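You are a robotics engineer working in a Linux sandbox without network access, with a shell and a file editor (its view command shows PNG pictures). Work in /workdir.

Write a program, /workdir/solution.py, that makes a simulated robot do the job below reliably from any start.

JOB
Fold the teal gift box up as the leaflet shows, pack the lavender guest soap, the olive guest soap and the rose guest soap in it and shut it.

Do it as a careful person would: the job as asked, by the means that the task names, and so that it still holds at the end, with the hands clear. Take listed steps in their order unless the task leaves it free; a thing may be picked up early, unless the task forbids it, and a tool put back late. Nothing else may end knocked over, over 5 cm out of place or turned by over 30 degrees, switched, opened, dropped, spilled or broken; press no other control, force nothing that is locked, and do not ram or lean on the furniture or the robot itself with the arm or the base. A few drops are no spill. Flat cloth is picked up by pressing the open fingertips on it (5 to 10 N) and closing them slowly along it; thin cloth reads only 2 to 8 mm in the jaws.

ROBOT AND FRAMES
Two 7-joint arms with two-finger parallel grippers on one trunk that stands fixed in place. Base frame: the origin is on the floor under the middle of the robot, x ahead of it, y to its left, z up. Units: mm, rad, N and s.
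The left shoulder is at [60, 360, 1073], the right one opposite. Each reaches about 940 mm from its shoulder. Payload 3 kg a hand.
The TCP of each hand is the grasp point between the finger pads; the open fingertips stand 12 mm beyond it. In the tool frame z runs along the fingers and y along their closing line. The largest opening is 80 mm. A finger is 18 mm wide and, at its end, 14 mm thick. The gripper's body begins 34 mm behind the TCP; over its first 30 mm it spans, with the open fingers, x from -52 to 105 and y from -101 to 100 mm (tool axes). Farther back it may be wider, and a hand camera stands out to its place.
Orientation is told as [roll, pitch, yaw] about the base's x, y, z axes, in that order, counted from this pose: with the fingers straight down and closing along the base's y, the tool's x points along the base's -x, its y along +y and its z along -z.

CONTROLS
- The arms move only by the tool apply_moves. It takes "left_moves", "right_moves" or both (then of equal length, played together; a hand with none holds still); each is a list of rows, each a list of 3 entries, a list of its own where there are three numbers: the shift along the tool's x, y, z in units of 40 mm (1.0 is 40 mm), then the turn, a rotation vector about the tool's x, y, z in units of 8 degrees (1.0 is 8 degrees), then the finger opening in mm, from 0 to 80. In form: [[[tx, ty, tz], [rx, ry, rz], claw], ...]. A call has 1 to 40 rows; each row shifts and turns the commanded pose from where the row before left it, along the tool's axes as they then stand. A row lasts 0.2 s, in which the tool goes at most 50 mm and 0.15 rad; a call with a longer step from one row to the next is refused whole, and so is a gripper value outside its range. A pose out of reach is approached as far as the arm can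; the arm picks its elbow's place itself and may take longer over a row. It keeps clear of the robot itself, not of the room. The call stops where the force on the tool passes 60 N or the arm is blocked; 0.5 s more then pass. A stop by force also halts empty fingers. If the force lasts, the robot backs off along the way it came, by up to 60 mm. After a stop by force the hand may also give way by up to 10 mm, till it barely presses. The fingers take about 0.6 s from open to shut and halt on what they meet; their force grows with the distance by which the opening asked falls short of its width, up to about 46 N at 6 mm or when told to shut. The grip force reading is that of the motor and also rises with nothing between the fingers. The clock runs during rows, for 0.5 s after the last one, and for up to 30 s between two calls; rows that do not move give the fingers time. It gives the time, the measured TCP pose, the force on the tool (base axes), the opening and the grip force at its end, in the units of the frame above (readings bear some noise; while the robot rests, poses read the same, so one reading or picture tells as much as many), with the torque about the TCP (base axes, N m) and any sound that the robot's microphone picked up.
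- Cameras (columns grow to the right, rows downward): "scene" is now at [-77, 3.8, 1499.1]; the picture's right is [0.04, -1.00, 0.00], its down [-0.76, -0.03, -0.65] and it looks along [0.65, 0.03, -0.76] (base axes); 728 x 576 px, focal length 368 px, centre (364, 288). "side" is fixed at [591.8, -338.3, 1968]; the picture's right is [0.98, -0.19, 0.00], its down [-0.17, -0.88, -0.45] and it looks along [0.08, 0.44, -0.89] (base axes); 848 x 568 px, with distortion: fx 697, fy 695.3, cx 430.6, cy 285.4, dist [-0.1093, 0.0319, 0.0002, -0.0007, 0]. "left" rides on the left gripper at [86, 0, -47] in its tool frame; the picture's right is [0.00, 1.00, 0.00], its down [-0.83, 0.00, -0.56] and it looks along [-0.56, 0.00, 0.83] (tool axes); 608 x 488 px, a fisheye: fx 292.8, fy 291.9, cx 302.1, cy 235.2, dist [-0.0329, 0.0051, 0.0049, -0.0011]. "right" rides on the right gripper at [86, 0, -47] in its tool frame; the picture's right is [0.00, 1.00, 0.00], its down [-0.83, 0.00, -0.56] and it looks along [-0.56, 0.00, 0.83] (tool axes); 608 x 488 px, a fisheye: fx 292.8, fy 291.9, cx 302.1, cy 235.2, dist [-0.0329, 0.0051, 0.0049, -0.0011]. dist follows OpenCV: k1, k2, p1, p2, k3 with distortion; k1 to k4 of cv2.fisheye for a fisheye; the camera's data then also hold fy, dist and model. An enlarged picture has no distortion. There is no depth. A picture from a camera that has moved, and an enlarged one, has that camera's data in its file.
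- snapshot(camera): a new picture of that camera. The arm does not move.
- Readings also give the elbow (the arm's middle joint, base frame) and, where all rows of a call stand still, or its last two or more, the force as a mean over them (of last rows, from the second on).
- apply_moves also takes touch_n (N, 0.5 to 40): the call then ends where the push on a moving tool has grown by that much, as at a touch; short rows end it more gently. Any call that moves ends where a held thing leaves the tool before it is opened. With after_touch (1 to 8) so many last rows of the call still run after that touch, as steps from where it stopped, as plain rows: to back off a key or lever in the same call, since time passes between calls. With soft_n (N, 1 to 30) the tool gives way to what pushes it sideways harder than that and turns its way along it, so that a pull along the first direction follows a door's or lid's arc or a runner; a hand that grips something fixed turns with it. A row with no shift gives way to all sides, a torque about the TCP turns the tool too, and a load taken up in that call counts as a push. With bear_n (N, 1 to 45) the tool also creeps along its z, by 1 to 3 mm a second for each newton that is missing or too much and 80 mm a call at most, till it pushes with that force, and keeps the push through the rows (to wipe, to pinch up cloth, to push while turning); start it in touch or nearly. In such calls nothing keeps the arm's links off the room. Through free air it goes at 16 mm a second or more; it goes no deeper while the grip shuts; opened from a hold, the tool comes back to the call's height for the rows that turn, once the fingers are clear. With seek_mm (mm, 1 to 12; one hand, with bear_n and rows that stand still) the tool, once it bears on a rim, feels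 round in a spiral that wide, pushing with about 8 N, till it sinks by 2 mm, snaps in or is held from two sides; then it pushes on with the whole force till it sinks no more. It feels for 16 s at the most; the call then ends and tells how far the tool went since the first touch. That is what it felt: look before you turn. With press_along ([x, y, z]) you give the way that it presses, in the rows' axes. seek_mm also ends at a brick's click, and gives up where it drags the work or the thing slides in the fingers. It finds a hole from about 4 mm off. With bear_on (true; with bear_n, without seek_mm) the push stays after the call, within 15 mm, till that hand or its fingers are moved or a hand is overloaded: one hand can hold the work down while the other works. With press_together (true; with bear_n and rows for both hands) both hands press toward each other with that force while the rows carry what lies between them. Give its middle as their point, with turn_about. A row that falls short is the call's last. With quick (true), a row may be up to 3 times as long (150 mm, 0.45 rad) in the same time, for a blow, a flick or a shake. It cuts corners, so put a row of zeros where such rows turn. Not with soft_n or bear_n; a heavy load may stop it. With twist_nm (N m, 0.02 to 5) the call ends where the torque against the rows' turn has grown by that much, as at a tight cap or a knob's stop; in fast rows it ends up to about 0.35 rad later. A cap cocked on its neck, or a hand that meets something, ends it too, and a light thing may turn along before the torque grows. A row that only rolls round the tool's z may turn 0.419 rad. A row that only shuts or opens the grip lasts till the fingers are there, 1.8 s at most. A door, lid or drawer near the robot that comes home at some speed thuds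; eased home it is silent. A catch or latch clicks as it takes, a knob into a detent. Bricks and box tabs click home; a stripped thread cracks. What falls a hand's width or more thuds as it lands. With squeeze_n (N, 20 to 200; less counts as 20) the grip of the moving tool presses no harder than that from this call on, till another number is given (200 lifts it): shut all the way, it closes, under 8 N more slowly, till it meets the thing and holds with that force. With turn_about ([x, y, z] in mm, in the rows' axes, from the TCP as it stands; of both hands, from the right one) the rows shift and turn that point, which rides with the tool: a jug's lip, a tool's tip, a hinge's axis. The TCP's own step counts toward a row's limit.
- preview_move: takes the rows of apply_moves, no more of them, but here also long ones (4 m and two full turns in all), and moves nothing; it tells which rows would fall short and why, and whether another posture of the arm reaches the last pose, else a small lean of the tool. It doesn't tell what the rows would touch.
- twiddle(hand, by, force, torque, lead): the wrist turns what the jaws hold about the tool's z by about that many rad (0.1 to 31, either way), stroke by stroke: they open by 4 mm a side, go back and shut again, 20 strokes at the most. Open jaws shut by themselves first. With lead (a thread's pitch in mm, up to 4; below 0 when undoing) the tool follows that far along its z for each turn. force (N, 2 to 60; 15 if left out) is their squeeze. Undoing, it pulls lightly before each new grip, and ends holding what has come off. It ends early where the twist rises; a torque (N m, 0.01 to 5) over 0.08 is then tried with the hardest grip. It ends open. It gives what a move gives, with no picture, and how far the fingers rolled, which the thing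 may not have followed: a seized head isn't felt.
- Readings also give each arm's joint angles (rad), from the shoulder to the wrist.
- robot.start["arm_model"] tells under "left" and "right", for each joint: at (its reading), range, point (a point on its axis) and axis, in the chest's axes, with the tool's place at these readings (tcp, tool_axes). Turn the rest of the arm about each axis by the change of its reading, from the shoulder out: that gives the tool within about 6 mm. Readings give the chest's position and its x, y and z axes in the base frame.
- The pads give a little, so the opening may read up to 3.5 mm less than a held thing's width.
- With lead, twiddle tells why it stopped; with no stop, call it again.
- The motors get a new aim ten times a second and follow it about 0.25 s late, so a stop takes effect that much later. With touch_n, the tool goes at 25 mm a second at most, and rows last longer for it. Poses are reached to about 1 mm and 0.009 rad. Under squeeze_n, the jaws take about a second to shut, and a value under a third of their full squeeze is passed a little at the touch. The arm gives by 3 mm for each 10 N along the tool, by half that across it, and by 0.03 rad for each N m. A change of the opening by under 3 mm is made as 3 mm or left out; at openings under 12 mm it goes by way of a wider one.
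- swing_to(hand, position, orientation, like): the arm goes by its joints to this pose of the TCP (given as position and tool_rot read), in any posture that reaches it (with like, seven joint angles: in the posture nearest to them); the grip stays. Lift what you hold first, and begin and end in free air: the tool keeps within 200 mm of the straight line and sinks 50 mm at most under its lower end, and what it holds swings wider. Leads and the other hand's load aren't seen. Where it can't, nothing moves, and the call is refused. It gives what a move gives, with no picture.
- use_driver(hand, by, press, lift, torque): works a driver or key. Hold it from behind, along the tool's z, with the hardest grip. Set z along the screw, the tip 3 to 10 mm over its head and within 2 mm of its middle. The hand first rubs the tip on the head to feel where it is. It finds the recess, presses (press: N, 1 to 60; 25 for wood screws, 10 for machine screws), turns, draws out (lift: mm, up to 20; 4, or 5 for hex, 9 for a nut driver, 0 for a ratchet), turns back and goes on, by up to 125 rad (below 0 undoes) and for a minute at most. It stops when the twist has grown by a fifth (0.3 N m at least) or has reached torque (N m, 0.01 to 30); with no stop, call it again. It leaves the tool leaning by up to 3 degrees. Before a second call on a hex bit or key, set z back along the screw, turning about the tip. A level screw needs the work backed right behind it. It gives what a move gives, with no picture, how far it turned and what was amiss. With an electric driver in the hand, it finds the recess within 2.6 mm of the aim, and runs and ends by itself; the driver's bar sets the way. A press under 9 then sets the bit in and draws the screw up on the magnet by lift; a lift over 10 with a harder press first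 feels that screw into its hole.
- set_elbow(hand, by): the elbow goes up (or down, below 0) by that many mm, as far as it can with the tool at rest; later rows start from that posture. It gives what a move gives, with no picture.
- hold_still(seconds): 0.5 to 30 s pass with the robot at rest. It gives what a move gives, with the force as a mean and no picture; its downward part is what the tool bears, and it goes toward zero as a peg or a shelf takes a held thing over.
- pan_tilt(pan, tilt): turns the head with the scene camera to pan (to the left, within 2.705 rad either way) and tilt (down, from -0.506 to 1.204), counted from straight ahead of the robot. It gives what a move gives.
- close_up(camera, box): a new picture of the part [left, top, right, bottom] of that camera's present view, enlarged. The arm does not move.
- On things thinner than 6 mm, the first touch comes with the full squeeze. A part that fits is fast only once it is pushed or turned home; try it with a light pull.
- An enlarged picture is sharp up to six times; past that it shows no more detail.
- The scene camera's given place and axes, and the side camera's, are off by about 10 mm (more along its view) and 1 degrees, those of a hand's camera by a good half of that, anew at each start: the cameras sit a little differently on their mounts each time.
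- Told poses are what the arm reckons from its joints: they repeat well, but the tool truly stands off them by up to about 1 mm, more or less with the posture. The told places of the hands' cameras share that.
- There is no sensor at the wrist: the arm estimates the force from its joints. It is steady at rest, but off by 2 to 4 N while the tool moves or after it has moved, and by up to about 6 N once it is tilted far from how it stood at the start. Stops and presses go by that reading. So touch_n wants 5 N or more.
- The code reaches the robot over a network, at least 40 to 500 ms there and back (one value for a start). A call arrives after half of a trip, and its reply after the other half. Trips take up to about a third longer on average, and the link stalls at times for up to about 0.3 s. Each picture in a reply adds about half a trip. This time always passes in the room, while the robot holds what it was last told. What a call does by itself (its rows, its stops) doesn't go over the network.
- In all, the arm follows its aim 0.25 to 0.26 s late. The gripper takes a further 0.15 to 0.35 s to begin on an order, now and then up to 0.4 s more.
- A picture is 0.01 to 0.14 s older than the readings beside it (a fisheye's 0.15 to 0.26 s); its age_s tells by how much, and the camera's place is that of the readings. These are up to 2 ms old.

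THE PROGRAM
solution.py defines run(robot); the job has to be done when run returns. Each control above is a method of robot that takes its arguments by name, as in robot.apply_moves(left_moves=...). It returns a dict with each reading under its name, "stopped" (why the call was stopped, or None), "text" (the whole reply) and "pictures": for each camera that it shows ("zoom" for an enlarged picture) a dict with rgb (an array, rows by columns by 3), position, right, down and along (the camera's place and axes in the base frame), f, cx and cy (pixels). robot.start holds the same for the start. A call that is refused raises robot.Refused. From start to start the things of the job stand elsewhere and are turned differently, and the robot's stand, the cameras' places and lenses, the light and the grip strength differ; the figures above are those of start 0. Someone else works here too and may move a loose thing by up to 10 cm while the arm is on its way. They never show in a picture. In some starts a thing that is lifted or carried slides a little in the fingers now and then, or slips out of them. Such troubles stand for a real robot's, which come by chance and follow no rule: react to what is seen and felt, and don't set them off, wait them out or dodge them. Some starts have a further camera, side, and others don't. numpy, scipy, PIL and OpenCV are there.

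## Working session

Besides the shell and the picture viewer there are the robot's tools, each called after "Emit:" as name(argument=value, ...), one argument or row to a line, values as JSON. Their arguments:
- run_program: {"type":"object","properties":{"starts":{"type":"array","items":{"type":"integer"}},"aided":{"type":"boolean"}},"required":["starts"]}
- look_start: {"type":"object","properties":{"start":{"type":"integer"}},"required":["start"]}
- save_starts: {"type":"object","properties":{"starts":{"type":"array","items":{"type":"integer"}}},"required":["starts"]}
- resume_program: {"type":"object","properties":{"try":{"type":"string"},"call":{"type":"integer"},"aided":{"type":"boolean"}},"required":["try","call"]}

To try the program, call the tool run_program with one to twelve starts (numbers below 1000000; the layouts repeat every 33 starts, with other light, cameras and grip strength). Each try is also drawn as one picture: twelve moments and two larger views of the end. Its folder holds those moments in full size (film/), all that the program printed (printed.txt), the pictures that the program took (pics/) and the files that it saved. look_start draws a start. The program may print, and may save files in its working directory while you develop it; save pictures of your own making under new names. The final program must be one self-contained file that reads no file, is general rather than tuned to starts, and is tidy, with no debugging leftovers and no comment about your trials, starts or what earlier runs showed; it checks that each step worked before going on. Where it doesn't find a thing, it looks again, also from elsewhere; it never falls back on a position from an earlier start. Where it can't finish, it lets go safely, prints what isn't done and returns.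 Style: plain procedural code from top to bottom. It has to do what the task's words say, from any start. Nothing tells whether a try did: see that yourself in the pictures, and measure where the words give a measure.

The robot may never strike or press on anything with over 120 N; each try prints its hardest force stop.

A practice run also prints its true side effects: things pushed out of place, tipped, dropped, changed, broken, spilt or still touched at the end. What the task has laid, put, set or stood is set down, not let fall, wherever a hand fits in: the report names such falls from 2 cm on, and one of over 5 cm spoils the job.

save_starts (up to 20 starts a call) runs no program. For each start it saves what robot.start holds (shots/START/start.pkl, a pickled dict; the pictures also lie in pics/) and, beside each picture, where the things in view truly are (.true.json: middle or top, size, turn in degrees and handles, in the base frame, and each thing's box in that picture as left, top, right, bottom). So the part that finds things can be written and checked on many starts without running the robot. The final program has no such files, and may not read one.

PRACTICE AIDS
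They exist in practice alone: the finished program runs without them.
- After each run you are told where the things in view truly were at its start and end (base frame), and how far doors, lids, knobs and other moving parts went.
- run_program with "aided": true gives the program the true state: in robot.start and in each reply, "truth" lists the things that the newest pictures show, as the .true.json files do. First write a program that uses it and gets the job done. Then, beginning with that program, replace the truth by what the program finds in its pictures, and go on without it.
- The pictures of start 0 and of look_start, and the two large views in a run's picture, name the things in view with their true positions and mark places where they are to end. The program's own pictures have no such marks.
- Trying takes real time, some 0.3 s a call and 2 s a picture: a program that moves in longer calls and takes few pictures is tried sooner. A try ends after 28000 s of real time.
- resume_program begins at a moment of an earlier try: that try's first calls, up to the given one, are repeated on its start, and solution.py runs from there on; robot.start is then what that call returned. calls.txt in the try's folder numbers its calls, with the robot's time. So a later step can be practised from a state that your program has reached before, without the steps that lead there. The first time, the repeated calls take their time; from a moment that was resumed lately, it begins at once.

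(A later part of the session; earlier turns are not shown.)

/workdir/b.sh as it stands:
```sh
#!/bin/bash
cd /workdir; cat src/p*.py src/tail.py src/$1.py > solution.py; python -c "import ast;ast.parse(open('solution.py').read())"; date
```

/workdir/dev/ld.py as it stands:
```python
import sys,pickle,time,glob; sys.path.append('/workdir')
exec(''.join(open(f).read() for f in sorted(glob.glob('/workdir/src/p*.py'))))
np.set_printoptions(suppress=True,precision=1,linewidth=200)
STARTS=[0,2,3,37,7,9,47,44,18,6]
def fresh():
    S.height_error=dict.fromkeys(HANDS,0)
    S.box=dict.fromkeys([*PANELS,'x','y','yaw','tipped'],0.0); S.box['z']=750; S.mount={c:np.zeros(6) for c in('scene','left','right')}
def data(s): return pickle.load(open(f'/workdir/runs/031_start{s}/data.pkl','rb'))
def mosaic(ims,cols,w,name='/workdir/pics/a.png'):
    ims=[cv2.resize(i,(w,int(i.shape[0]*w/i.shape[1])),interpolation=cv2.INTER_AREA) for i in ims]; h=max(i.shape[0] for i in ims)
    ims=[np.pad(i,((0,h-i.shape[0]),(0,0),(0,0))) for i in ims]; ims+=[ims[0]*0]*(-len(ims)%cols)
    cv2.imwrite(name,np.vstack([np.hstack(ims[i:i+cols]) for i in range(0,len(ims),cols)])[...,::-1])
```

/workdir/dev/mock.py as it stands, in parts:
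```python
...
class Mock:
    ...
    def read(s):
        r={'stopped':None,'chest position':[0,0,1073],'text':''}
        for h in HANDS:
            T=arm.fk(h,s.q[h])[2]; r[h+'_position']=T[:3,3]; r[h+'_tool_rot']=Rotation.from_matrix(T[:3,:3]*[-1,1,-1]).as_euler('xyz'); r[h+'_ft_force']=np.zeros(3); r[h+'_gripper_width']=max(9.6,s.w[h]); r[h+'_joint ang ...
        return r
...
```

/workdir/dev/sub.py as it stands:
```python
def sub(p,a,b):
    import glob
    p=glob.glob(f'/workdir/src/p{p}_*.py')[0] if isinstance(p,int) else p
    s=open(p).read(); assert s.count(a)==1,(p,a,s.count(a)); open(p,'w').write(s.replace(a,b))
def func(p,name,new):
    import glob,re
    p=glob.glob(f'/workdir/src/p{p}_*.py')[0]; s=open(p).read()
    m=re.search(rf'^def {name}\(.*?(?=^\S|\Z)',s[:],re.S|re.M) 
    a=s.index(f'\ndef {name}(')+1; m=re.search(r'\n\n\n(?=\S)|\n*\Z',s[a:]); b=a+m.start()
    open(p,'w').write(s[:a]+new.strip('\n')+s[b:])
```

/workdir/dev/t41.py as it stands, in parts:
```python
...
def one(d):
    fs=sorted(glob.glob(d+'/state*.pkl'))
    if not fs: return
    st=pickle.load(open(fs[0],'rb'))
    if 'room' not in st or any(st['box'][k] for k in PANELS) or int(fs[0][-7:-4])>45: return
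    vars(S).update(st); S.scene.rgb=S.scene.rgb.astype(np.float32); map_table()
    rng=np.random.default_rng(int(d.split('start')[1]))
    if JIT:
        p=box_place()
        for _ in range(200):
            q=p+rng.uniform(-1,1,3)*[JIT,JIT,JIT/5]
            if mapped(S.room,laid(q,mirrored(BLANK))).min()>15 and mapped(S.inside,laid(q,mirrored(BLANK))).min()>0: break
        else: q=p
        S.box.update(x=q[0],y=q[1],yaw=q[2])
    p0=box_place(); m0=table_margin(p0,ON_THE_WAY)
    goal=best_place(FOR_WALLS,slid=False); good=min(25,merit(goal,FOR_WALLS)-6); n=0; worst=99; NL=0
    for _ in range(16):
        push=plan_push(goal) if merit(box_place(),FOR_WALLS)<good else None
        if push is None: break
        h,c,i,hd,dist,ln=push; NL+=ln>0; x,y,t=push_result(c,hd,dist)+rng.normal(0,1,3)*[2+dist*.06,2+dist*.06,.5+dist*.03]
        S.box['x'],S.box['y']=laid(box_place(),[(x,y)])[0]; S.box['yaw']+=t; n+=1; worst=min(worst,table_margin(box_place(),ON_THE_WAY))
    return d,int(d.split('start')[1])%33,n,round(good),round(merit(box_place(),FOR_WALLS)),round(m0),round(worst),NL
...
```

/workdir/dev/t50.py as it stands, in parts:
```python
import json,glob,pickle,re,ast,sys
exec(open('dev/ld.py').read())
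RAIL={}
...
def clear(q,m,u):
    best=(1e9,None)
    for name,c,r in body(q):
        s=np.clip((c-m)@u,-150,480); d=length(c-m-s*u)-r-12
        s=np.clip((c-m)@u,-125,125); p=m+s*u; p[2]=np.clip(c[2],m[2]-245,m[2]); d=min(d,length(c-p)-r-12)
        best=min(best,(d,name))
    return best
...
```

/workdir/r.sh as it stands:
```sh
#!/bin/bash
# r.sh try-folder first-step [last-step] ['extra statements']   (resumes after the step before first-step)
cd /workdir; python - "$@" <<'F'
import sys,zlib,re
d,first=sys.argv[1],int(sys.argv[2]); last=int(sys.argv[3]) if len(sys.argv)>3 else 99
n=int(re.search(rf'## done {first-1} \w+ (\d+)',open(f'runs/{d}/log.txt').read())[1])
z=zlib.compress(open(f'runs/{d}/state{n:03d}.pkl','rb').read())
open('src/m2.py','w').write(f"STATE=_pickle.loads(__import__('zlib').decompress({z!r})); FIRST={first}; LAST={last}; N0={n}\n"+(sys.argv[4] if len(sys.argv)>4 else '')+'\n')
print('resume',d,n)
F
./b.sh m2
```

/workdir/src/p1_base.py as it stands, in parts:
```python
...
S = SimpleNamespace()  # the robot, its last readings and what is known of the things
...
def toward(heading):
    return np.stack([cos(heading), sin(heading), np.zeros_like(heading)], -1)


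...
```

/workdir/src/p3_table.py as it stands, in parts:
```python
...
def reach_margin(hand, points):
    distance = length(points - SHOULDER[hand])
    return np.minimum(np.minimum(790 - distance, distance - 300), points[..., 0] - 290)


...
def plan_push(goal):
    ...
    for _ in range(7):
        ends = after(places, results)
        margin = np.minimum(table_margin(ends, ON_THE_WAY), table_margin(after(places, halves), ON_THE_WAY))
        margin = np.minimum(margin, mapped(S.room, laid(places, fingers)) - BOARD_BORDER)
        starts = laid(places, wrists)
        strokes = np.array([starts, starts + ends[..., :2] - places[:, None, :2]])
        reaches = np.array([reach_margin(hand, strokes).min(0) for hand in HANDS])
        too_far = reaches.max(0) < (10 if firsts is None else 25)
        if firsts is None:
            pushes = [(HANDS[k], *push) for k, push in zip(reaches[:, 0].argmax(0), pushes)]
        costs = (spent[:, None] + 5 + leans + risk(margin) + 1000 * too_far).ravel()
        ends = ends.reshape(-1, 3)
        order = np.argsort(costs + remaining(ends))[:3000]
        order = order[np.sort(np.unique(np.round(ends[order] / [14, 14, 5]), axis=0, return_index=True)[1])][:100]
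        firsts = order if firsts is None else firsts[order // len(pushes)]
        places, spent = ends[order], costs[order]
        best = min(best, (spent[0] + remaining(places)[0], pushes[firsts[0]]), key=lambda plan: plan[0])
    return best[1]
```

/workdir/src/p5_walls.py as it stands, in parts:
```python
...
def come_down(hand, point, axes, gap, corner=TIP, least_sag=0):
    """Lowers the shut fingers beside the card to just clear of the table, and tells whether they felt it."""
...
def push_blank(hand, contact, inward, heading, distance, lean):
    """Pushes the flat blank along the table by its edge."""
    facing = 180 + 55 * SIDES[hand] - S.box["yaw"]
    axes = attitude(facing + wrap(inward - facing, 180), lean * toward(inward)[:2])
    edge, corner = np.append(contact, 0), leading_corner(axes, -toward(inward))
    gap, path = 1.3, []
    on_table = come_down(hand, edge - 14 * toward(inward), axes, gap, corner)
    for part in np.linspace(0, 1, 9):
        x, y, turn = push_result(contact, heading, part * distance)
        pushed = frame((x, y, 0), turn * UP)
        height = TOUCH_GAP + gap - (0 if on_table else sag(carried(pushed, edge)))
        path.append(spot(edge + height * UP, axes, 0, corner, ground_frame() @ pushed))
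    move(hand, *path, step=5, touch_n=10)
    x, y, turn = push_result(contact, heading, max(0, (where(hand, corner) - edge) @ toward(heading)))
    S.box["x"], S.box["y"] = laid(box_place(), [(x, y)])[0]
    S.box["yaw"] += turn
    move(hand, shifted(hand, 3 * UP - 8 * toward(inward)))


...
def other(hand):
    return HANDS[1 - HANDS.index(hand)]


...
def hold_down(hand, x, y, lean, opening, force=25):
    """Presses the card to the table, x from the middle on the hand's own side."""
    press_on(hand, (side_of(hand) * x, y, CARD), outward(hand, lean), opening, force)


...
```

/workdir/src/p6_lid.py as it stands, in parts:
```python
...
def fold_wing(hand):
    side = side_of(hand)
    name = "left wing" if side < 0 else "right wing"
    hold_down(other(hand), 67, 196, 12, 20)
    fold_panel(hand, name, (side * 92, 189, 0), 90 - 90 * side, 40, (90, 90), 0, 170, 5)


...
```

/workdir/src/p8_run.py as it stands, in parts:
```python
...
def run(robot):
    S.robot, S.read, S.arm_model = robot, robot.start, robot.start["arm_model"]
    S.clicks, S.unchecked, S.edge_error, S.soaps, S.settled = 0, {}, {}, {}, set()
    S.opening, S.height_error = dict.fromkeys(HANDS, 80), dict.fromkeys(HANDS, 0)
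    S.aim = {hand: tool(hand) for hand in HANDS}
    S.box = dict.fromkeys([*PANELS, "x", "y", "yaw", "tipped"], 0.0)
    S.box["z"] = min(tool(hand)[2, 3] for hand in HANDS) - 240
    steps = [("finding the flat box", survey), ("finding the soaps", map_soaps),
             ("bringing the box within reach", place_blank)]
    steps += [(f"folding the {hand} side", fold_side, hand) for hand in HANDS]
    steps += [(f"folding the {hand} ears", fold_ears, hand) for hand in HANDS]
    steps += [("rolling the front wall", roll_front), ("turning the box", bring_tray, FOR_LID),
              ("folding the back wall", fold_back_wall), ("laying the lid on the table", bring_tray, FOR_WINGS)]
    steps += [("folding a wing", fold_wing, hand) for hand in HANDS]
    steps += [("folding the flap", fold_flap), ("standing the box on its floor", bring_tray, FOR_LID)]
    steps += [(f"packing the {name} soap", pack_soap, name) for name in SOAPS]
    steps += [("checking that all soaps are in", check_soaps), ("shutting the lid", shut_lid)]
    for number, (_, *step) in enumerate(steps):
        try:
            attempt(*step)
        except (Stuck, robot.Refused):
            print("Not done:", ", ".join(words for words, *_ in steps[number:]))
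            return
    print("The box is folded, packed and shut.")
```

```bash
cd /workdir && python - <<'F'
exec(open('dev/sub.py').read())
sub(3,'distance - 300)','distance - 312)')
sub(3,'''        if firsts is None:
            pushes =''','''        if firsts is None:
            too_far |= [contact in S.failed_pushes for contact, *_ in pushes]
            pushes =''')
sub(5,'''    gap, path = 1.3, []
    on_table = come_down(hand, edge - 14 * toward(inward), axes, gap, corner)
''','''    gap, path = 1.3, []
    S.failed_pushes.append(contact)
    on_table = come_down(hand, edge - 14 * toward(inward), axes, gap, corner)
    S.failed_pushes.clear()
''')
sub(8,'S.clicks, S.unchecked, S.edge_error, S.soaps, S.settled = 0, {}, {}, {}, set()','S.clicks, S.unchecked, S.edge_error, S.failed_pushes, S.soaps, S.settled = 0, {}, {}, [], {}, set()')
F
cat runs/079_start27/printed.txt runs/079_start31/printed.txt; grep -v "apply_moves$\|swing_to$\|close_up$\|hold_still$\|snapshot$" runs/079_start27/calls.txt | head; for d in 077_start675 080_start27 080_start31; do echo $d; grep -B1 "## done 12" runs/$d/log.txt | head -1 | cut -c1-200; awk '/## done 12 /,/## done 13 /' runs/$d/log.txt | grep -v "look/\|swing" | head -18 | cut -c1-150; done
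```

```text
fold_wing: the left hand came down on something
fold_wing: the fingers did not catch the card's edge
The box is folded, packed and shut.
fold_wing: the left hand came down on something
The box is folded, packed and shut.
077_start675
## look 1.00/1.00 tip1 300 [753.4 168.4 105. ] LS=90 RS=90 LFE=90 RFE=90 LBE=90 RBE=90 FW=90 WT=90 IW=90 BW=42 LID=0 LW=0 RW=91 FL=0
## done 12 fold_wing 300 t711
301 t714 fold_wing/hold_down/press_on/travel L [271.2 263.5 251. ] F [ 0  1 -2] g20.1
303 t719 fold_wing/hold_down/press_on/travel L [ 67.4 197.   15.1] F [ 0  0 -2] g20.1
304 t721 fold_wing/hold_down/press_on/touch_down L [ 67.  196.3  13.3] F [-1  1 -3] g20.1 touch
## PRINT fold_wing: the left hand came down on something
305 t722 let_go L [ 76.9 197.   57.2] F [-1  0 -3] g20.1
306 t725 let_go/grip L [ 77.  197.1  57.1] F [-1  0 -3] g79.8
307 t726 let_go/rise L [ 77.6 196.6 120. ] F [-2 -1 -3] g79.8
## look 1.00/1.00 tip1 311 [753.5 168.5 104.9] LS=90 RS=90 LFE=90 RFE=90 LBE=90 RBE=90 FW=90 WT=90 IW=90 BW=42 LID=0 LW=0 RW=91 FL=0
312 t736 fold_wing/hold_down/press_on/travel L [271.4 263.7 251.4] F [ 1 -1 -3] g20.1
314 t741 fold_wing/hold_down/press_on/travel L [ 67.  195.4  14.7] F [ 0  0 -2] g20.1
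315 t744 fold_wing/hold_down/press_on/touch_down L [ 66.7 195.7   5.3] F [ 0  0 -2] g20.1 touch
316 t746 fold_wing/hold_down/press_on/bear L [ 66.7 195.5   4.8] F [ 5  5 27] g20.1
317 t748 ng/fold_panel/lift_edge/come_down/travel R [-257.4  383.3  279.8] F [0 1 0] g0.0
319 t752 ng/fold_panel/lift_edge/come_down/travel R [-151.3  188.9    8.7] F [0 0 0] g0.0
320 t755 fold_wing/fold_panel/lift_edge/come_down R [-152.   189.3    1.4] F [0 0 0] g0.0 touch
321 t756 fold_wing/fold_panel/lift_edge/come_down R [-150.8  188.9    2. ] F [-1  0 -1] g0.0
322 t758 fold_wing/fold_panel/lift_edge/bear R [-142.8  188.5    1.5] F [-13   2   1] g0.0
080_start27
## look 0.99/0.99 tip1 333 t693 [641. 380. 100.] err [-1.3 -1.8  0.3 -0. ] RW=97/100
## done 12 fold_wing 333 t693
334 t696 fold_wing/hold_down/press_on/travel L [117.2 239.5 254.3] F [-1  1  0] g20.0
336 t701 fold_wing/hold_down/press_on/travel L [ 66.6 196.8  14.7] F [-1 -1  0] g20.0
337 t703 fold_wing/hold_down/press_on/touch_down L [ 67.2 196.6   5.4] F [-2 -1  2] g20.0 touch RW=97
338 t705 fold_wing/hold_down/press_on/bear L [ 67.4 196.3   4.6] F [-2  3 24] g20.0
339 t707 ng/fold_panel/lift_edge/come_down/travel R [-419.3  319.4  284.5] F [-1  0  1] g0.0
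341 t711 ng/fold_panel/lift_edge/come_down/travel R [-150.3  189.2    9.3] F [1 1 3] g0.0
342 t714 fold_wing/fold_panel/lift_edge/come_down R [-151.7  189.2    1.3] F [ 0 -1  3] g0.0 touch
343 t714 fold_wing/fold_panel/lift_edge/come_down R [-150.4  189.2    1.6] F [-1  1  3] g0.0
344 t716 fold_wing/fold_panel/lift_edge/bear R [-143.5  188.5    1.2] F [-12   6   5] g0.0
345 t720 fold_wing/fold_panel/lift_edge R [-131.3  188.2   31. ] F [-8 -2  4] g0.0 LW=48
346 t721 fold_wing/fold_panel/lift_edge R [-156.7  190.    32. ] F [-1  1  3] g0.0 LW=20
347 t722 fold_wing/fold_panel R [-153.2  188.5    1.9] F [-2  1  2] g0.0
348 t730 fold_wing/fold_panel R [-73.  188.3   8.1] F [-3 -1  3] g0.0 LW=171
349 t735 fold_wing/fold_panel/wait
350 t737 fold_wing/fold_panel/rise R [-73.4 189.3  99.9] F [0 0 0] g0.0 LW=100
## look 0.98/0.99 tip1 357 t751 [641. 381. 100.] err [-1.  -2.   0.3  0.2] LW=99/100
## done 13 fold_wing 357 t751
080_start31
## look 1.00/1.00 tip1 292 t596 [669. 168. 100.] err [ 0.1 -0.1  0.4 -0.1] WT=90/77 IW=90/102 RW=98/100
## done 12 fold_wing 292 t596
293 t599 fold_wing/hold_down/press_on/travel L [245.9 235.  251.2] F [ 0 -2 -1] g20.0
295 t604 fold_wing/hold_down/press_on/travel L [ 66.4 196.3  14.5] F [ 0 -3 -2] g20.0
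296 t605 fold_wing/hold_down/press_on/touch_down L [ 66.7 196.2   9.7] F [ 0 -2  1] g20.0 touch
297 t607 fold_wing/hold_down/press_on/bear L [ 66.8 195.7   4.8] F [ 3  1 25] g20.0 RW=98
298 t608 ng/fold_panel/lift_edge/come_down/travel R [-290.8  313.6  281. ] F [0 0 0] g0.0
300 t613 ng/fold_panel/lift_edge/come_down/travel R [-150.8  188.     8.7] F [ 1 -1  1] g0.0
301 t615 fold_wing/fold_panel/lift_edge/come_down R [-151.2  188.8    1.4] F [ 1 -1  0] g0.0 touch
302 t616 fold_wing/fold_panel/lift_edge/come_down R [-151.2  188.5    1.6] F [1 0 0] g0.0
303 t618 fold_wing/fold_panel/lift_edge/bear R [-144.4  187.7    1.4] F [-13   2   3] g0.0
304 t621 fold_wing/fold_panel/lift_edge R [-131.2  187.3   31.5] F [-6  2  3] g0.0 LW=49
305 t622 fold_wing/fold_panel/lift_edge R [-155.9  189.6   30.7] F [ 1 -1  0] g0.0 LW=20
306 t624 fold_wing/fold_panel R [-154.1  189.     2.7] F [0 0 1] g0.0
307 t631 fold_wing/fold_panel R [-73.6 188.    8.8] F [-1  0  3] g0.0 LW=170
308 t637 fold_wing/fold_panel/wait
309 t638 fold_wing/fold_panel/rise R [-73.1 188.5  99.5] F [1 0 0] g0.0 LW=100
## look 1.00/1.00 tip1 317 t652 [669. 168. 100.] err [ 0.   0.2  0.4 -0.1] WT=90/77 IW=90/102 LW=99/100
## done 13 fold_wing 317 t652
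```

```bash
cd /workdir && ls runs/079_start27/pics | grep png | tr '\n' ' ' | sed 's/.png//g'; echo; ls runs/079_start27/film | tr '\n' ' '; sed -n 300,400p runs/079_start27/calls.txt | awk '{printf "%s:%s:%s ", $1,$2,substr($4,1,2)}'
```

```text
000_left 000_right 000_scene 000_side 008_scene 009_zoom 020_left 023_left 026_left 030_zoom 031_zoom 032_zoom 033_zoom 034_zoom 035_zoom 036_zoom 037_zoom 052_zoom 066_zoom 080_zoom 094_zoom 107_zoom 112_left 115_zoom 120_right 147_zoom 176_zoom 212_zoom 248_zoom 293_zoom 306_zoom 321_zoom 334_zoom 361_zoom 372_zoom 411_zoom 437_zoom 464_zoom 476_zoom 487_zoom 488_zoom 489_zoom 490_zoom 494_left 504_zoom 512_zoom 513_zoom 514_zoom 515_zoom 520_left 530_zoom 538_zoom 539_zoom 540_zoom 544_left 555_zoom 563_zoom 564_zoom 565_zoom 566_zoom 567_zoom 596_zoom 607_zoom 
00_0s.png 01_38s.png 02_75s.png 03_135s.png 04_198s.png 05_274s.png 06_381s.png 07_524s.png 08_688s.png 09_848s.png 10_993s.png 11_1113s.png 300:618.9:ap 301:622.5:ap 302:623.6:ap 303:625.4:ap 304:633.0:ap 305:638.5:ho 306:640.3:ap 307:641.9:ap 308:643.1:ap 309:645.5:ap 310:646.7:sw 311:647.9:ap 312:650.6:sw 313:652.8:ap 314:652.8:cl 315:655.1:ap 316:658.0:sw 317:660.7:ap 318:662.2:ap 319:663.8:ap 320:665.4:ap 321:666.8:ap 322:668.2:ap 323:671.1:sw 324:672.3:ap 325:672.4:cl 326:674.4:ap 327:677.3:sw 328:679.1:ap 329:680.9:ap 330:682.0:ap 331:683.6:ap 332:685.8:sw 333:687.9:ap 334:690.4:ap 335:691.1:ap 336:692.9:ap 337:694.3:ap 338:696.4:ap 339:698.3:ap 340:701.0:ap 341:701.8:ap 342:703.6:ap 343:705.0:ap 344:707.2:ap 345:709.0:ap 346:711.8:ap 347:712.5:ap 348:714.3:ap 349:715.7:ap 350:717.3:ap 351:718.9:ap 352:720.3:ap 353:721.9:ap 354:723.5:ap 355:724.7:ap 356:726.0:ap 357:727.4:ap 358:730.3:sw 359:731.5:ap 360:733.9:sw 361:735.9:ap 362:736.0:cl 363:738.7:ap 364:741.7:sw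 365:743.5:ap 366:745.7:ap 367:747.5:ap 368:749.3:ap 369:751.5:sw 370:753.6:ap 371:756.3:ap 372:757.1:ap 373:758.9:ap 374:762.5:ap 375:764.4:ap 376:765.4:ap 377:773.0:ap 378:778.6:ho 379:780.2:ap 380:781.3:ap 381:783.9:ap 382:785.6:ap 383:788.6:sw 384:789.8:ap 385:792.7:sw 386:794.9:ap 387:795.0:cl 388:797.9:ap 389:800.6:sw 390:802.4:ap 391:804.7:ap 392:806.5:ap 393:809.0:ap 394:811.5:sw 395:813.6:ap 396:816.3:ap 397:817.9:ap 398:819.7:ap 399:823.2:ap 400:824.4:ap 
```

```bash
cd /workdir && python - <<'F'
exec(open('dev/sub.py').read())
sub(6,'hold_down(other(hand), 67, 196, 12, 20)','hold_down(other(hand), 61, 196, 12, 20)')
exec(open('dev/ld.py').read())
mosaic([cv2.imread(f'runs/079_start27/pics/{n}_zoom.png')[...,::-1] for n in (334,361,372,411,437)]+[cv2.imread('runs/079_start27/film/08_688s.png')[60:330,150:490,::-1]],3,480)
F
./r.sh 080_start27 13 14 '
_fw=fold_wing
def fold_wing(h):
    if S.robot.n<N0+4: look()
    _fw(h)
'
```

```text
resume 080_start27 333
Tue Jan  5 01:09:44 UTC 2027
```

View /workdir/pics/a.png

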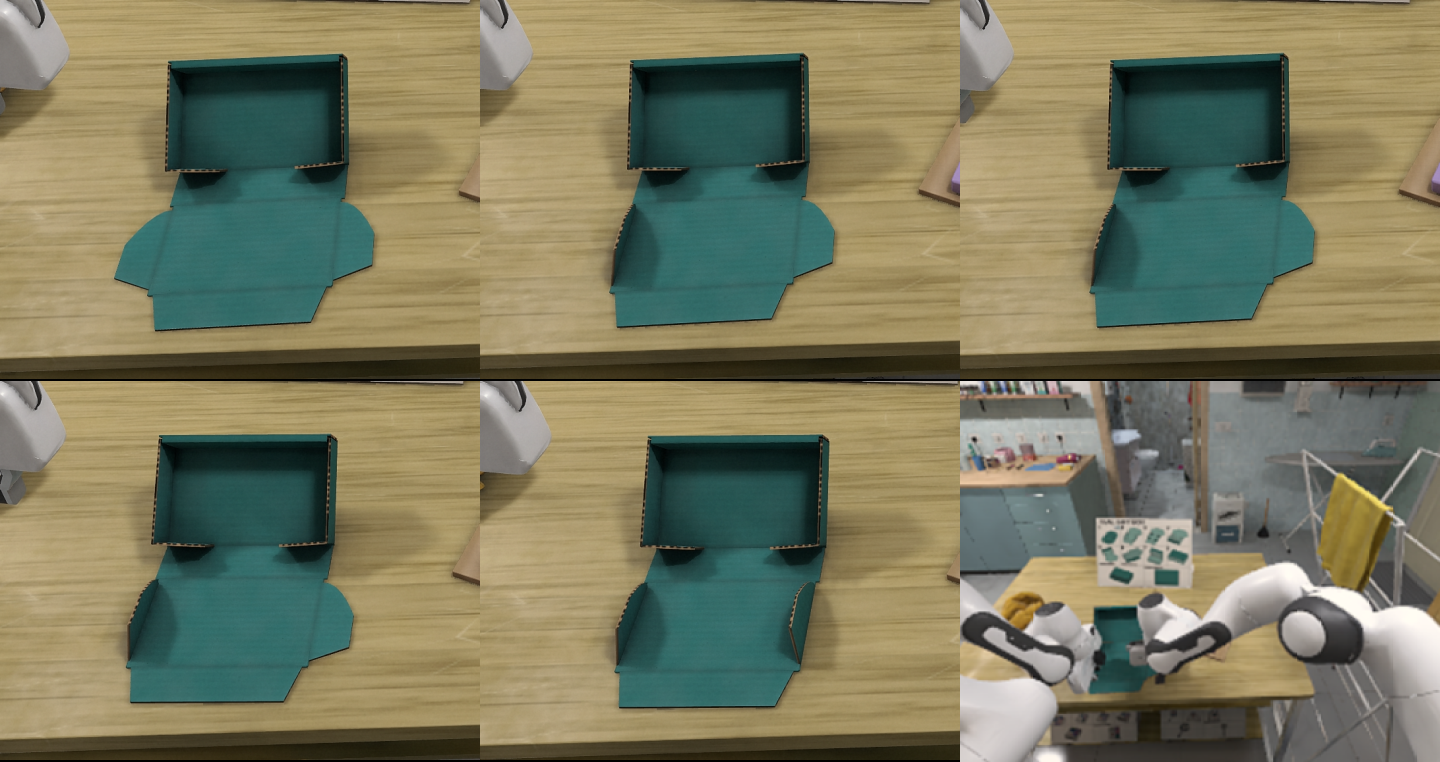

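Emit:
resume_program(
  try="079_start27",
  call=325,
  aided=true,
)

```text
start 27: the program ran to its end; ended at 784 s after 54 calls; force stops 0; side effects: none; picture: runs/088_start27/film.png
truly, at the start (base frame, mm): teal gift box middle [548.0, 308.0, 739.0], turned -32.0 degrees; lavender guest soap middle [579.0, 71.0, 758.0], turned -102.0 degrees; teal gift box inside top [549.0, 309.0, 741.0], turned -32.0 degrees; olive guest soap middle [649.0, 52.0, 758.0], turned -105.0 degrees; rose guest soap middle [718.0, 33.0, 758.0], turned -108.0 degrees; hand towel middle [644.0, -289.0, 1171.0], its own corners [[525.0, -311.0, 1043.0], [762.0, -281.0, 1044.0], [756.0, -259.0, 1053.0], [526.0, -300.0, 1054.0]], 6% lying open; teal gift box left side middle [446.0, 372.0, 739.0], turned to 0.0 degrees (shut 90.0, open 0.0); teal gift box left back ear middle [491.0, 444.0, 739.0], turned to 0.0 degrees (shut 90.0, open 0.0); teal gift box left front ear middle [400.0, 298.0, 739.0], turned to -0.0 degrees (shut 90.0, open 0.0); soap drying board middle [649.0, 52.0, 743.0], turned -105.0 degrees; teal gift box back wall middle [594.0, 381.0, 739.0], turned to -0.0 degrees (shut 90.0, open 0.0); teal gift box front wall middle [503.0, 235.0, 739.0], turned to -0.0 degrees (shut 90.0, open 0.0); teal gift box wall top middle [488.0, 212.0, 739.0], turned to -0.0 degrees (shut 90.0, open 0.0); teal gift box left lid wing middle [545.0, 509.0, 739.0], turned to 0.0 degrees (shut 90.0, open 0.0); teal gift box inner wall middle [474.0, 189.0, 739.0], turned to -0.0 degrees (shut 90.0, open 0.0); teal gift box lid middle [636.0, 449.0, 739.0], turned to -0.0 degrees (shut 90.0, open 0.0)
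truly, at the end (base frame, mm): teal gift box middle [625.0, 380.0, 781.0], turned 101.0 degrees; lavender guest soap middle [579.0, 71.0, 758.0], turned -102.0 degrees; teal gift box inside top [623.0, 380.0, 781.0], turned 101.0 degrees; olive guest soap middle [649.0, 52.0, 758.0], turned -105.0 degrees; rose guest soap middle [718.0, 33.0, 758.0], turned -108.0 degrees; hand towel middle [644.0, -289.0, 1171.0], its own corners [[525.0, -311.0, 1043.0], [762.0, -281.0, 1044.0], [756.0, -259.0, 1053.0], [526.0, -300.0, 1054.0]], 6% lying open; teal gift box right lid wing middle [458.0, 438.0, 757.0], turned to 101.0 degrees (shut 90.0, open 0.0); teal gift box lid flap middle [413.0, 339.0, 757.0], turned to 60.4 degrees (shut 90.0, open 0.0); teal gift box right side middle [591.0, 472.0, 799.0], turned to 89.1 degrees (shut 90.0, open 0.0); teal gift box wall top middle [636.0, 382.0, 856.0], turned to 84.7 degrees (shut 90.0, open 0.0); teal gift box right front ear middle [639.0, 452.0, 838.0], turned to 89.6 degrees (shut 90.0, open 0.0); teal gift box right back ear middle [552.0, 437.0, 759.0], turned to 87.2 degrees (shut 90.0, open 0.0); teal gift box lid middle [477.0, 352.0, 739.0], turned to -0.0 degrees (shut 90.0, open 0.0); teal gift box inner wall middle [648.0, 385.0, 836.0], turned to 94.4 degrees (shut 90.0, open 0.0); teal gift box front wall middle [654.0, 386.0, 840.0], turned to 89.4 degrees (shut 90.0, open 0.0); teal gift box back wall middle [556.0, 367.0, 739.0], turned to 42.2 degrees (shut 90.0, open 0.0)
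truly, parts that move: teal gift box left side turns from 90 (shut) to 0 (open) degrees: 0 at the start, 0 to 133.4 on the way, 89.1 at the end; teal gift box left back ear turns from 90 (shut) to 0 (open) degrees: 0 at the start, 0 to 150.2 on the way, 86.7 at the end; teal gift box left front ear turns from 90 (shut) to 0 (open) degrees: -0 at the start, -0 to 128.9 on the way, 89.6 at the end; teal gift box back wall turns from 90 (shut) to 0 (open) degrees: -0 at the start, -0.7 to 90.5 on the way, 42.2 at the end; teal gift box front wall turns from 90 (shut) to 0 (open) degrees: -0 at the start, -0 to 94.4 on the way, 89.4 at the end; teal gift box wall top turns from 90 (shut) to 0 (open) degrees: -0 at the start, -0.7 to 96.6 on the way, 84.7 at the end; teal gift box left lid wing turns from 90 (shut) to 0 (open) degrees: 0 at the start, 0 to 164.3 on the way, 96.4 at the end; teal gift box inner wall turns from 90 (shut) to 0 (open) degrees: -0 at the start, -1.1 to 109.5 on the way, 94.4 at the end
The box is folded, packed and shut.
```

```bash
cd /workdir && d=$(ls -d runs/*start27 | tail -1); echo $d; cut -c1-200 $d/log.txt | grep -v "wait$\|look/\|swing" | head -34
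```

```text
runs/088_start27
334 t0 snapshot RS=89 RFE=90 RBE=87 FW=89 WT=85 IW=94 BW=42 LID=0 RW=101 FL=0 box=(625,379,781,101,42) lave=(579,71,758,-102,0) oliv=(649,52,758,-105,0) rose=(718,33,758,-108,0) hand=(644,-289,1171,0,
## look 0.99/0.99 tip1 336 t674 [639. 380. 100.] err [-1.5 -2.2  0.3 -0.5] 
337 t676 wing/fold_wing/hold_down/press_on/travel L [116.3 238.  254.2] F [-1  1  0] g20.5
339 t681 wing/fold_wing/hold_down/press_on/travel L [ 61.5 195.9  14.1] F [-2  1  0] g20.5 LW=0
340 t683 /fold_wing/hold_down/press_on/touch_down L [ 62.5 196.4   5.5] F [-2  1 -1] g20.5 touch
341 t685 d_wing/fold_wing/hold_down/press_on/bear L [ 62.6 196.4   4.8] F [ 2  5 25] g20.5
342 t686 ng/fold_panel/lift_edge/come_down/travel R [-417.4  321.6  284.8] F [-2  2  2] g0.0
344 t691 ng/fold_panel/lift_edge/come_down/travel R [-150.2  189.1    9.2] F [-2  0  2] g0.0 LS=89 soap=(649,52,743,-105,0)
345 t694 fold_wing/fold_panel/lift_edge/come_down R [-151.2  189.4    1.2] F [-1  1  2] g0.0 touch
346 t694 fold_wing/fold_panel/lift_edge/come_down R [-150.8  188.5    1.8] F [-1  2  3] g0.0
347 t696 wing/fold_wing/fold_panel/lift_edge/bear R [-143.4  188.3    1.8] F [-11   4   4] g0.0
348 t700 fold_wing/fold_wing/fold_panel/lift_edge R [-130.8  188.    31.2] F [-7  0  3] g0.0 LFE=90 LW=48
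349 t701 fold_wing/fold_wing/fold_panel/lift_edge R [-156.4  189.5   30.9] F [-1  1  1] g0.0 LW=20
350 t702 fold_wing/fold_wing/fold_panel R [-153.4  189.1    2.2] F [-2  1  2] g0.0
351 t710 fold_wing/fold_wing/fold_panel R [-74.2 187.1  11.2] F [-13   4   8] g0.0 LW=164
353 t717 fold_wing/fold_wing/fold_panel/rise R [-73.7 188.4  27. ] F [-7  2  1] g0.0 LW=142
354 t718 fold_wing/fold_wing/fold_panel/rise R [-73.  188.6 100.5] F [0 2 2] g0.0 LW=96
## look 0.99/0.99 tip1 362 t733 [640. 380. 101.] err [-1.2 -2.7  0.3 -0.4] LW=99/96
## done 13 fold_wing 362 t733
363 t736 fold_flap/hold_down/press_on/travel L [ 96.4 218.8 254.3] F [0 2 2] g36.3
365 t740 fold_flap/hold_down/press_on/travel L [ 11.5 148.5  14.6] F [-2 -1  1] g36.3
366 t742 fold_flap/hold_down/press_on/touch_down L [ 11.8 148.2   4.9] F [-2  1  1] g36.3 touch
367 t744 fold_flap/hold_down/press_on/bear L [ 11.7 148.3   4.4] F [-1  5 28] g36.3
368 t746 ap/fold_panel/lift_edge/come_down/travel R [-380.8  359.2  282.9] F [-1  1  4] g0.0
370 t751 ap/fold_panel/lift_edge/come_down/travel R [-59.6 282.4   7.9] F [-2  1  1] g0.0
371 t753 fold_flap/fold_panel/lift_edge/come_down R [-59.8 282.6   1.5] F [-2  0  2] g0.0 touch
372 t754 fold_flap/fold_panel/lift_edge/come_down R [-60.  280.8   1.8] F [1 1 4] g0.0
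373 t756 fold_flap/fold_panel/lift_edge/bear R [-60.  273.3   2. ] F [-3 11  7] g0.0
374 t759 fold_flap/fold_panel/lift_edge R [-60.1 260.5  30.7] F [-5  7  4] g0.0 FL=46
375 t761 fold_flap/fold_panel/lift_edge R [-59.9 287.   30.4] F [-2  0  2] g0.0 FL=19
376 t762 fold_flap/fold_panel R [-59.8 283.5   2.4] F [-1  2  1] g0.0
377 t767 fold_flap/fold_panel R [-58.8 222.4  30.3] F [-1  4  6] g0.0 FL=113
379 t770 fold_flap/fold_panel/rise R [-59.7 222.2  97.1] F [-2  2  0] g0.0 FL=60
## look 0.99/0.99 tip1 387 t784 [639. 381. 101.] err [-1.9 -2.2  0.3 -0.2] FL=70/60
```

```bash
cd /workdir && python - <<'F'
exec(open('dev/sub.py').read())
sub(6,'hold_down(other(hand), 61, 196, 12, 20)','hold_down(other(hand), 63, 196, 12, 20)')
sub(6,'40, (90, 90), 0, 170, 5)','40, (90, 90), 7, 170, 5)')
F
./r.sh 080_start27 13 99 '
_fw=fold_wing
def fold_wing(h):
    if S.robot.n<N0+4: look()
    _fw(h)
'
```

```text
resume 080_start27 333
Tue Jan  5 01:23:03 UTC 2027
```

Emit:
resume_program(
  try="079_start27",
  call=325,
  aided=true,
)

```text
start 27: the program ran to its end; ended at 1045 s after 189 calls; force stops 0; side effects: none; picture: runs/089_start27/film.png
truly, at the start (base frame, mm): teal gift box middle [548.0, 308.0, 739.0], turned -32.0 degrees; lavender guest soap middle [579.0, 71.0, 758.0], turned -102.0 degrees; teal gift box inside top [549.0, 309.0, 741.0], turned -32.0 degrees; olive guest soap middle [649.0, 52.0, 758.0], turned -105.0 degrees; rose guest soap middle [718.0, 33.0, 758.0], turned -108.0 degrees; hand towel middle [644.0, -289.0, 1171.0], its own corners [[525.0, -311.0, 1043.0], [762.0, -281.0, 1044.0], [756.0, -259.0, 1053.0], [526.0, -300.0, 1054.0]], 6% lying open; teal gift box left side middle [446.0, 372.0, 739.0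], turned to 0.0 degrees (shut 90.0, open 0.0); teal gift box left back ear middle [491.0, 444.0, 739.0], turned to 0.0 degrees (shut 90.0, open 0.0); teal gift box left front ear middle [400.0, 298.0, 739.0], turned to -0.0 degrees (shut 90.0, open 0.0); soap drying board middle [649.0, 52.0, 743.0], turned -105.0 degrees; teal gift box back wall middle [594.0, 381.0, 739.0], turned to -0.0 degrees (shut 90.0, open 0.0); teal gift box front wall middle [503.0, 235.0, 739.0], turned to -0.0 degrees (shut 90.0, open 0.0); teal gift box wall top middle [488.0, 212.0, 739.0], turned to -0.0 degrees (shut 90.0, open 0.0); teal gift box left lid wing middle [545.0, 509.0, 739.0], turned to 0.0 degrees (shut 90.0, open 0.0); teal gift box inner wall middle [474.0, 189.0, 739.0], turned to -0.0 degrees (shut 90.0, open 0.0); teal gift box lid middle [636.0, 449.0, 739.0], turned to -0.0 degrees (shut 90.0, open 0.0)
truly, at the end (base frame, mm): teal gift box middle [472.0, 243.0, 739.0], turned 5.0 degrees; lavender guest soap middle [512.0, 254.0, 751.0], turned -85.0 degrees; teal gift box inside top [472.0, 244.0, 741.0], turned 5.0 degrees; olive guest soap middle [470.0, 249.0, 751.0], turned -84.0 degrees; rose guest soap middle [429.0, 245.0, 751.0], turned -84.0 degrees; hand towel middle [644.0, -289.0, 1171.0], its own corners [[525.0, -311.0, 1043.0], [762.0, -281.0, 1044.0], [756.0, -259.0, 1053.0], [526.0, -300.0, 1054.0]], 6% lying open; teal gift box left back ear middle [397.0, 294.0, 763.0], turned to 89.5 degrees (shut 90.0, open 0.0); teal gift box back wall middle [466.0, 305.0, 764.0], turned to 87.6 degrees (shut 90.0, open 0.0); teal gift box lid middle [471.0, 250.0, 784.0], turned to 95.7 degrees (shut 90.0, open 0.0); teal gift box left lid wing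 middle [383.0, 240.0, 767.0], turned to 98.9 degrees (shut 90.0, open 0.0); teal gift box left side middle [376.0, 234.0, 764.0], turned to 89.8 degrees (shut 90.0, open 0.0); teal gift box right back ear middle [536.0, 307.0, 763.0], turned to 89.5 degrees (shut 90.0, open 0.0); teal gift box wall top middle [477.0, 184.0, 787.0], turned to 90.7 degrees (shut 90.0, open 0.0); teal gift box right lid wing middle [560.0, 256.0, 767.0], turned to 100.2 degrees (shut 90.0, open 0.0); teal gift box left front ear middle [410.0, 178.0, 764.0], turned to 89.6 degrees (shut 90.0, open 0.0); teal gift box right side middle [568.0, 251.0, 764.0], turned to 89.8 degrees (shut 90.0, open 0.0)
truly, parts that move: teal gift box left side turns from 90 (shut) to 0 (open) degrees: 0 at the start, 0 to 89.8 on the way, 89.8 at the end; teal gift box left back ear turns from 90 (shut) to 0 (open) degrees: 0 at the start, 0 to 90.1 on the way, 89.5 at the end; teal gift box left front ear turns from 90 (shut) to 0 (open) degrees: -0 at the start, -0 to 89.9 on the way, 89.6 at the end; teal gift box back wall turns from 90 (shut) to 0 (open) degrees: -0 at the start, -0 to 90.5 on the way, 87.6 at the end; teal gift box front wall turns from 90 (shut) to 0 (open) degrees: -0 at the start, -0 to 90.4 on the way, 89.4 at the end; teal gift box wall top turns from 90 (shut) to 0 (open) degrees: -0 at the start, -0 to 90.8 on the way, 90.7 at the end; teal gift box left lid wing turns from 90 (shut) to 0 (open) degrees: 0 at the start, 0 to 170.4 on the way, 98.9 at the end; teal gift box inner wall turns from 90 (shut) to 0 (open) degrees: -0 at the start, -0 to 95.8 on the way, 88.5 at the end
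The box is folded, packed and shut.
```

```bash
cd /workdir && d=$(ls -d runs/*start27 | tail -1); echo $d; cut -c1-200 $d/log.txt | grep -v "wait$\|look/\|swing" | sed -n '4,6p;13,19p'; awk '/## done 14 /,/## done 15 /' $d/log.txt | grep -v "look/\|swing" | cut -c1-150; awk '/## done 19 /,0' $d/log.txt | grep -v "look/\|excess" | cut -c1-170; grep PRINT $d/log.txt; python dev/t50.py $d
```

```text
runs/089_start27
339 t680 wing/fold_wing/hold_down/press_on/travel L [ 63.1 196.2  14.9] F [-2  0  0] g20.5
340 t683 /fold_wing/hold_down/press_on/touch_down L [ 64.2 196.2   5.4] F [-2  1  1] g20.5 touch LS=89
341 t685 d_wing/fold_wing/hold_down/press_on/bear L [ 64.2 196.2   4.9] F [-1  5 23] g20.5
349 t702 fold_wing/fold_wing/fold_panel/lift_edge R [-156.   189.3   30.3] F [-1 -2  2] g0.0 LW=20
350 t703 fold_wing/fold_wing/fold_panel R [-153.6  188.7    2.2] F [-1  1  2] g0.0
351 t711 fold_wing/fold_wing/fold_panel R [-72.7 188.2   7.4] F [-3  1  2] g0.0 LW=169
353 t718 fold_wing/fold_wing/fold_panel/rise R [-71.6 188.9  99. ] F [ 1 -1  2] g0.0 LW=100
## look 0.97/0.97 tip1 361 t732 [640. 381. 101.] err [-1.3 -2.2  0.3 -0.3] LW=99/100
## done 13 fold_wing 361 t732
362 t734 fold_flap/hold_down/press_on/travel L [ 96.3 218.6 255. ] F [-2  1  0] g36.3
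## done 14 fold_flap 387 t786
388 t788 bring_tray/take_tray/travel L [ 91.4 170.7 253.4] F [-1  2  0] g40.5
390 t792 bring_tray/take_tray/travel L [ -1.   20.5 132.6] F [-2 -2  1] g40.5
391 t794 bring_tray/take_tray L [  0.4  -8.  103.8] F [-2  1  2] g40.5
392 t796 bring_tray/take_tray/grip L [  0.6  -7.6 103.9] F [-3 -1  4] g9.4 IW=96
393 t802 bring_tray/carry_tray L [  1.5 -58.8  31.7] F [ 4 -1  5] g9.4 BW=39 box=(471,251,739,5,0)
394 t803 bring_tray/leave_tray/grip L [  1.1 -59.   31.7] F [ 2 -3  0] g40.5 WT=84 IW=95
395 t805 bring_tray/leave_tray L [ -0.1 -57.2  73.1] F [ 0 -2 -3] g40.5
396 t807 ing_tray/leave_tray/press_on/travel/rise L [ -1.3 -56.1 198. ] F [ 0 -2 -3] g40.5
397 t808 bring_tray/leave_tray/press_on/travel L [  0.2 -57.5  62.6] F [ 0 -3  1] g0.0
398 t811 ring_tray/leave_tray/press_on/touch_down L [  0.4 -57.4  52.4] F [-1 -1  1] g0.0 touch
399 t813 bring_tray/leave_tray/press_on/bear L [  0.6 -58.8  51.1] F [-4  2 32] g0.0 WT=90 IW=89 box=(471,251,741,5,2)
400 t817 bring_tray/leave_tray/wait WT=91 IW=88
## look 0.99/0.98 405 t827 [471. 249.   5.] err [ 0.2 -2.1  0.6  0.1] 
## done 15 bring_tray 405 t827
## done 19 check_soaps 483 t949
484 t954 shut_lid/tuck_flap/travel R [-104.9 -334.3  290.8] F [-1  1  4] g49.9
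485 t958 shut_lid/tuck_flap/travel/swing swing right [ 0.8  0.3  0.   2.   0.9  0.5 -1.5]
486 t959 shut_lid/tuck_flap/travel R [ -0.3 -57.9 188.6] F [0 0 3] g49.9
487 t961 shut_lid/tuck_flap/press_on/travel R [  0.  -65.6  58.1] F [ 0 -1  4] g49.9
488 t963 shut_lid/tuck_flap/press_on/touch_down R [ -0.2 -66.4  46.9] F [ 0 -2  3] g49.9 touch
489 t965 shut_lid/tuck_flap/press_on/bear R [ -0.1 -66.   46.6] F [-4 -5 17] g49.9
490 t966 shut_lid/tuck_flap/travel L [-59.9 237.7 260.5] F [0 0 1] g0.0
491 t968 shut_lid/tuck_flap/travel/swing swing left [-2.2  0.7  1.6  2.6 -0.1  0.9 -0.2]
492 t970 shut_lid/tuck_flap/travel L [ -0.5 223.2  66. ] F [ 2 -3  0] g0.0
493 t977 shut_lid/tuck_flap L [  0.9  90.5 109.1] F [1 0 0] g39.8 LBE=89 RBE=89 BW=87 LID=5
494 t979 shut_lid/tuck_flap L [ 0.1 54.  80.1] F [1 3 0] g77.5 BW=90 LID=39
495 t980 shut_lid/tuck_flap R [  0.1 -66.5  49.9] F [-1 -1  2] g49.9
496 t982 shut_lid/tuck_flap R [  -0.7 -111.4   61. ] F [2 0 3] g49.9
497 t983 shut_lid/tuck_flap L [ 0.3 35.3 58.4] F [1 0 2] g77.7 LID=61
498 t987 shut_lid/tuck_flap R [  1.1 -64.8  95.6] F [0 0 3] g49.9
499 t992 shut_lid/tuck_flap L [ 0.4 30.  43.1] F [1 7 7] g78.2 R [  1.1 -55.   56.3] F [-2 -8  2] g49.9 BW=86 LID=80 FL=107 box=(472,247,739,5,0) lave=(512,259,751,-84,0)
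500 t993 shut_lid/tuck_flap R [  -0.6 -113.6   86.6] F [ 0 -2  3] g49.9 FL=93 box=(472,243,739,5,0) lave=(512,255,751,-85,0) oliv=(470,250,751,-84,0) rose=(429,246,751,-8
501 t995 shut_lid/tuck_flap/park/rise R [  -0.8 -113.8  208.2] F [-1 -2  1] g49.9
502 t999 shut_lid/tuck_flap/park/swing swing right [ 0.6 -0.4  0.   2.5  0.   1.   0.6]
503 t1001 shut_lid/tuck_flap/park/travel R [-175.9 -515.   360.2] F [-2  0  3] g49.9
504 t1002 shut_lid/tuck_flap L [-0.2 29.  31. ] F [ 0 -1  4] g77.7 BW=88 LID=96 FL=84
505 t1009 shut_lid/tuck_flap/wait
506 t1013 shut_lid/tuck_flap L [ -0.6 159.   64.7] F [ 1 -3 -1] g77.7
513 t1024 shut_lid/travel L [-61.7 134.6 226.6] F [0 0 0] g59.8
514 t1027 shut_lid/travel/swing swing left [-1.2  0.7  1.4  2.6 -1.1  0.8 -0.4]
515 t1028 shut_lid/travel L [  0.2 -35.2  96.1] F [ 0 -2  1] g59.8
516 t1030 shut_lid L [  0.2 -35.5  51.6] F [-1 -2  1] g59.8
517 t1035 shut_lid/wait
## done 20 shut_lid 522 t1045
## PRINT The box is folded, packed and shut.
## PRINT The box is folded, packed and shut.
{}
089_start27 27 [ 644. -289.] 
```

```bash
cd /workdir && sed -i "s/vars(S).update(st); S.scene/vars(S).update(st); S.failed_pushes=[]; S.scene/" dev/t43.py dev/t41.py && (python dev/t43.py layout > /tmp/new_layout.txt 2>&1; python dev/t43.py moved > /tmp/new_moved.txt 2>&1) & cd /workdir && ./b.sh m1
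```

```text
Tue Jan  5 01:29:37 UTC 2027
```

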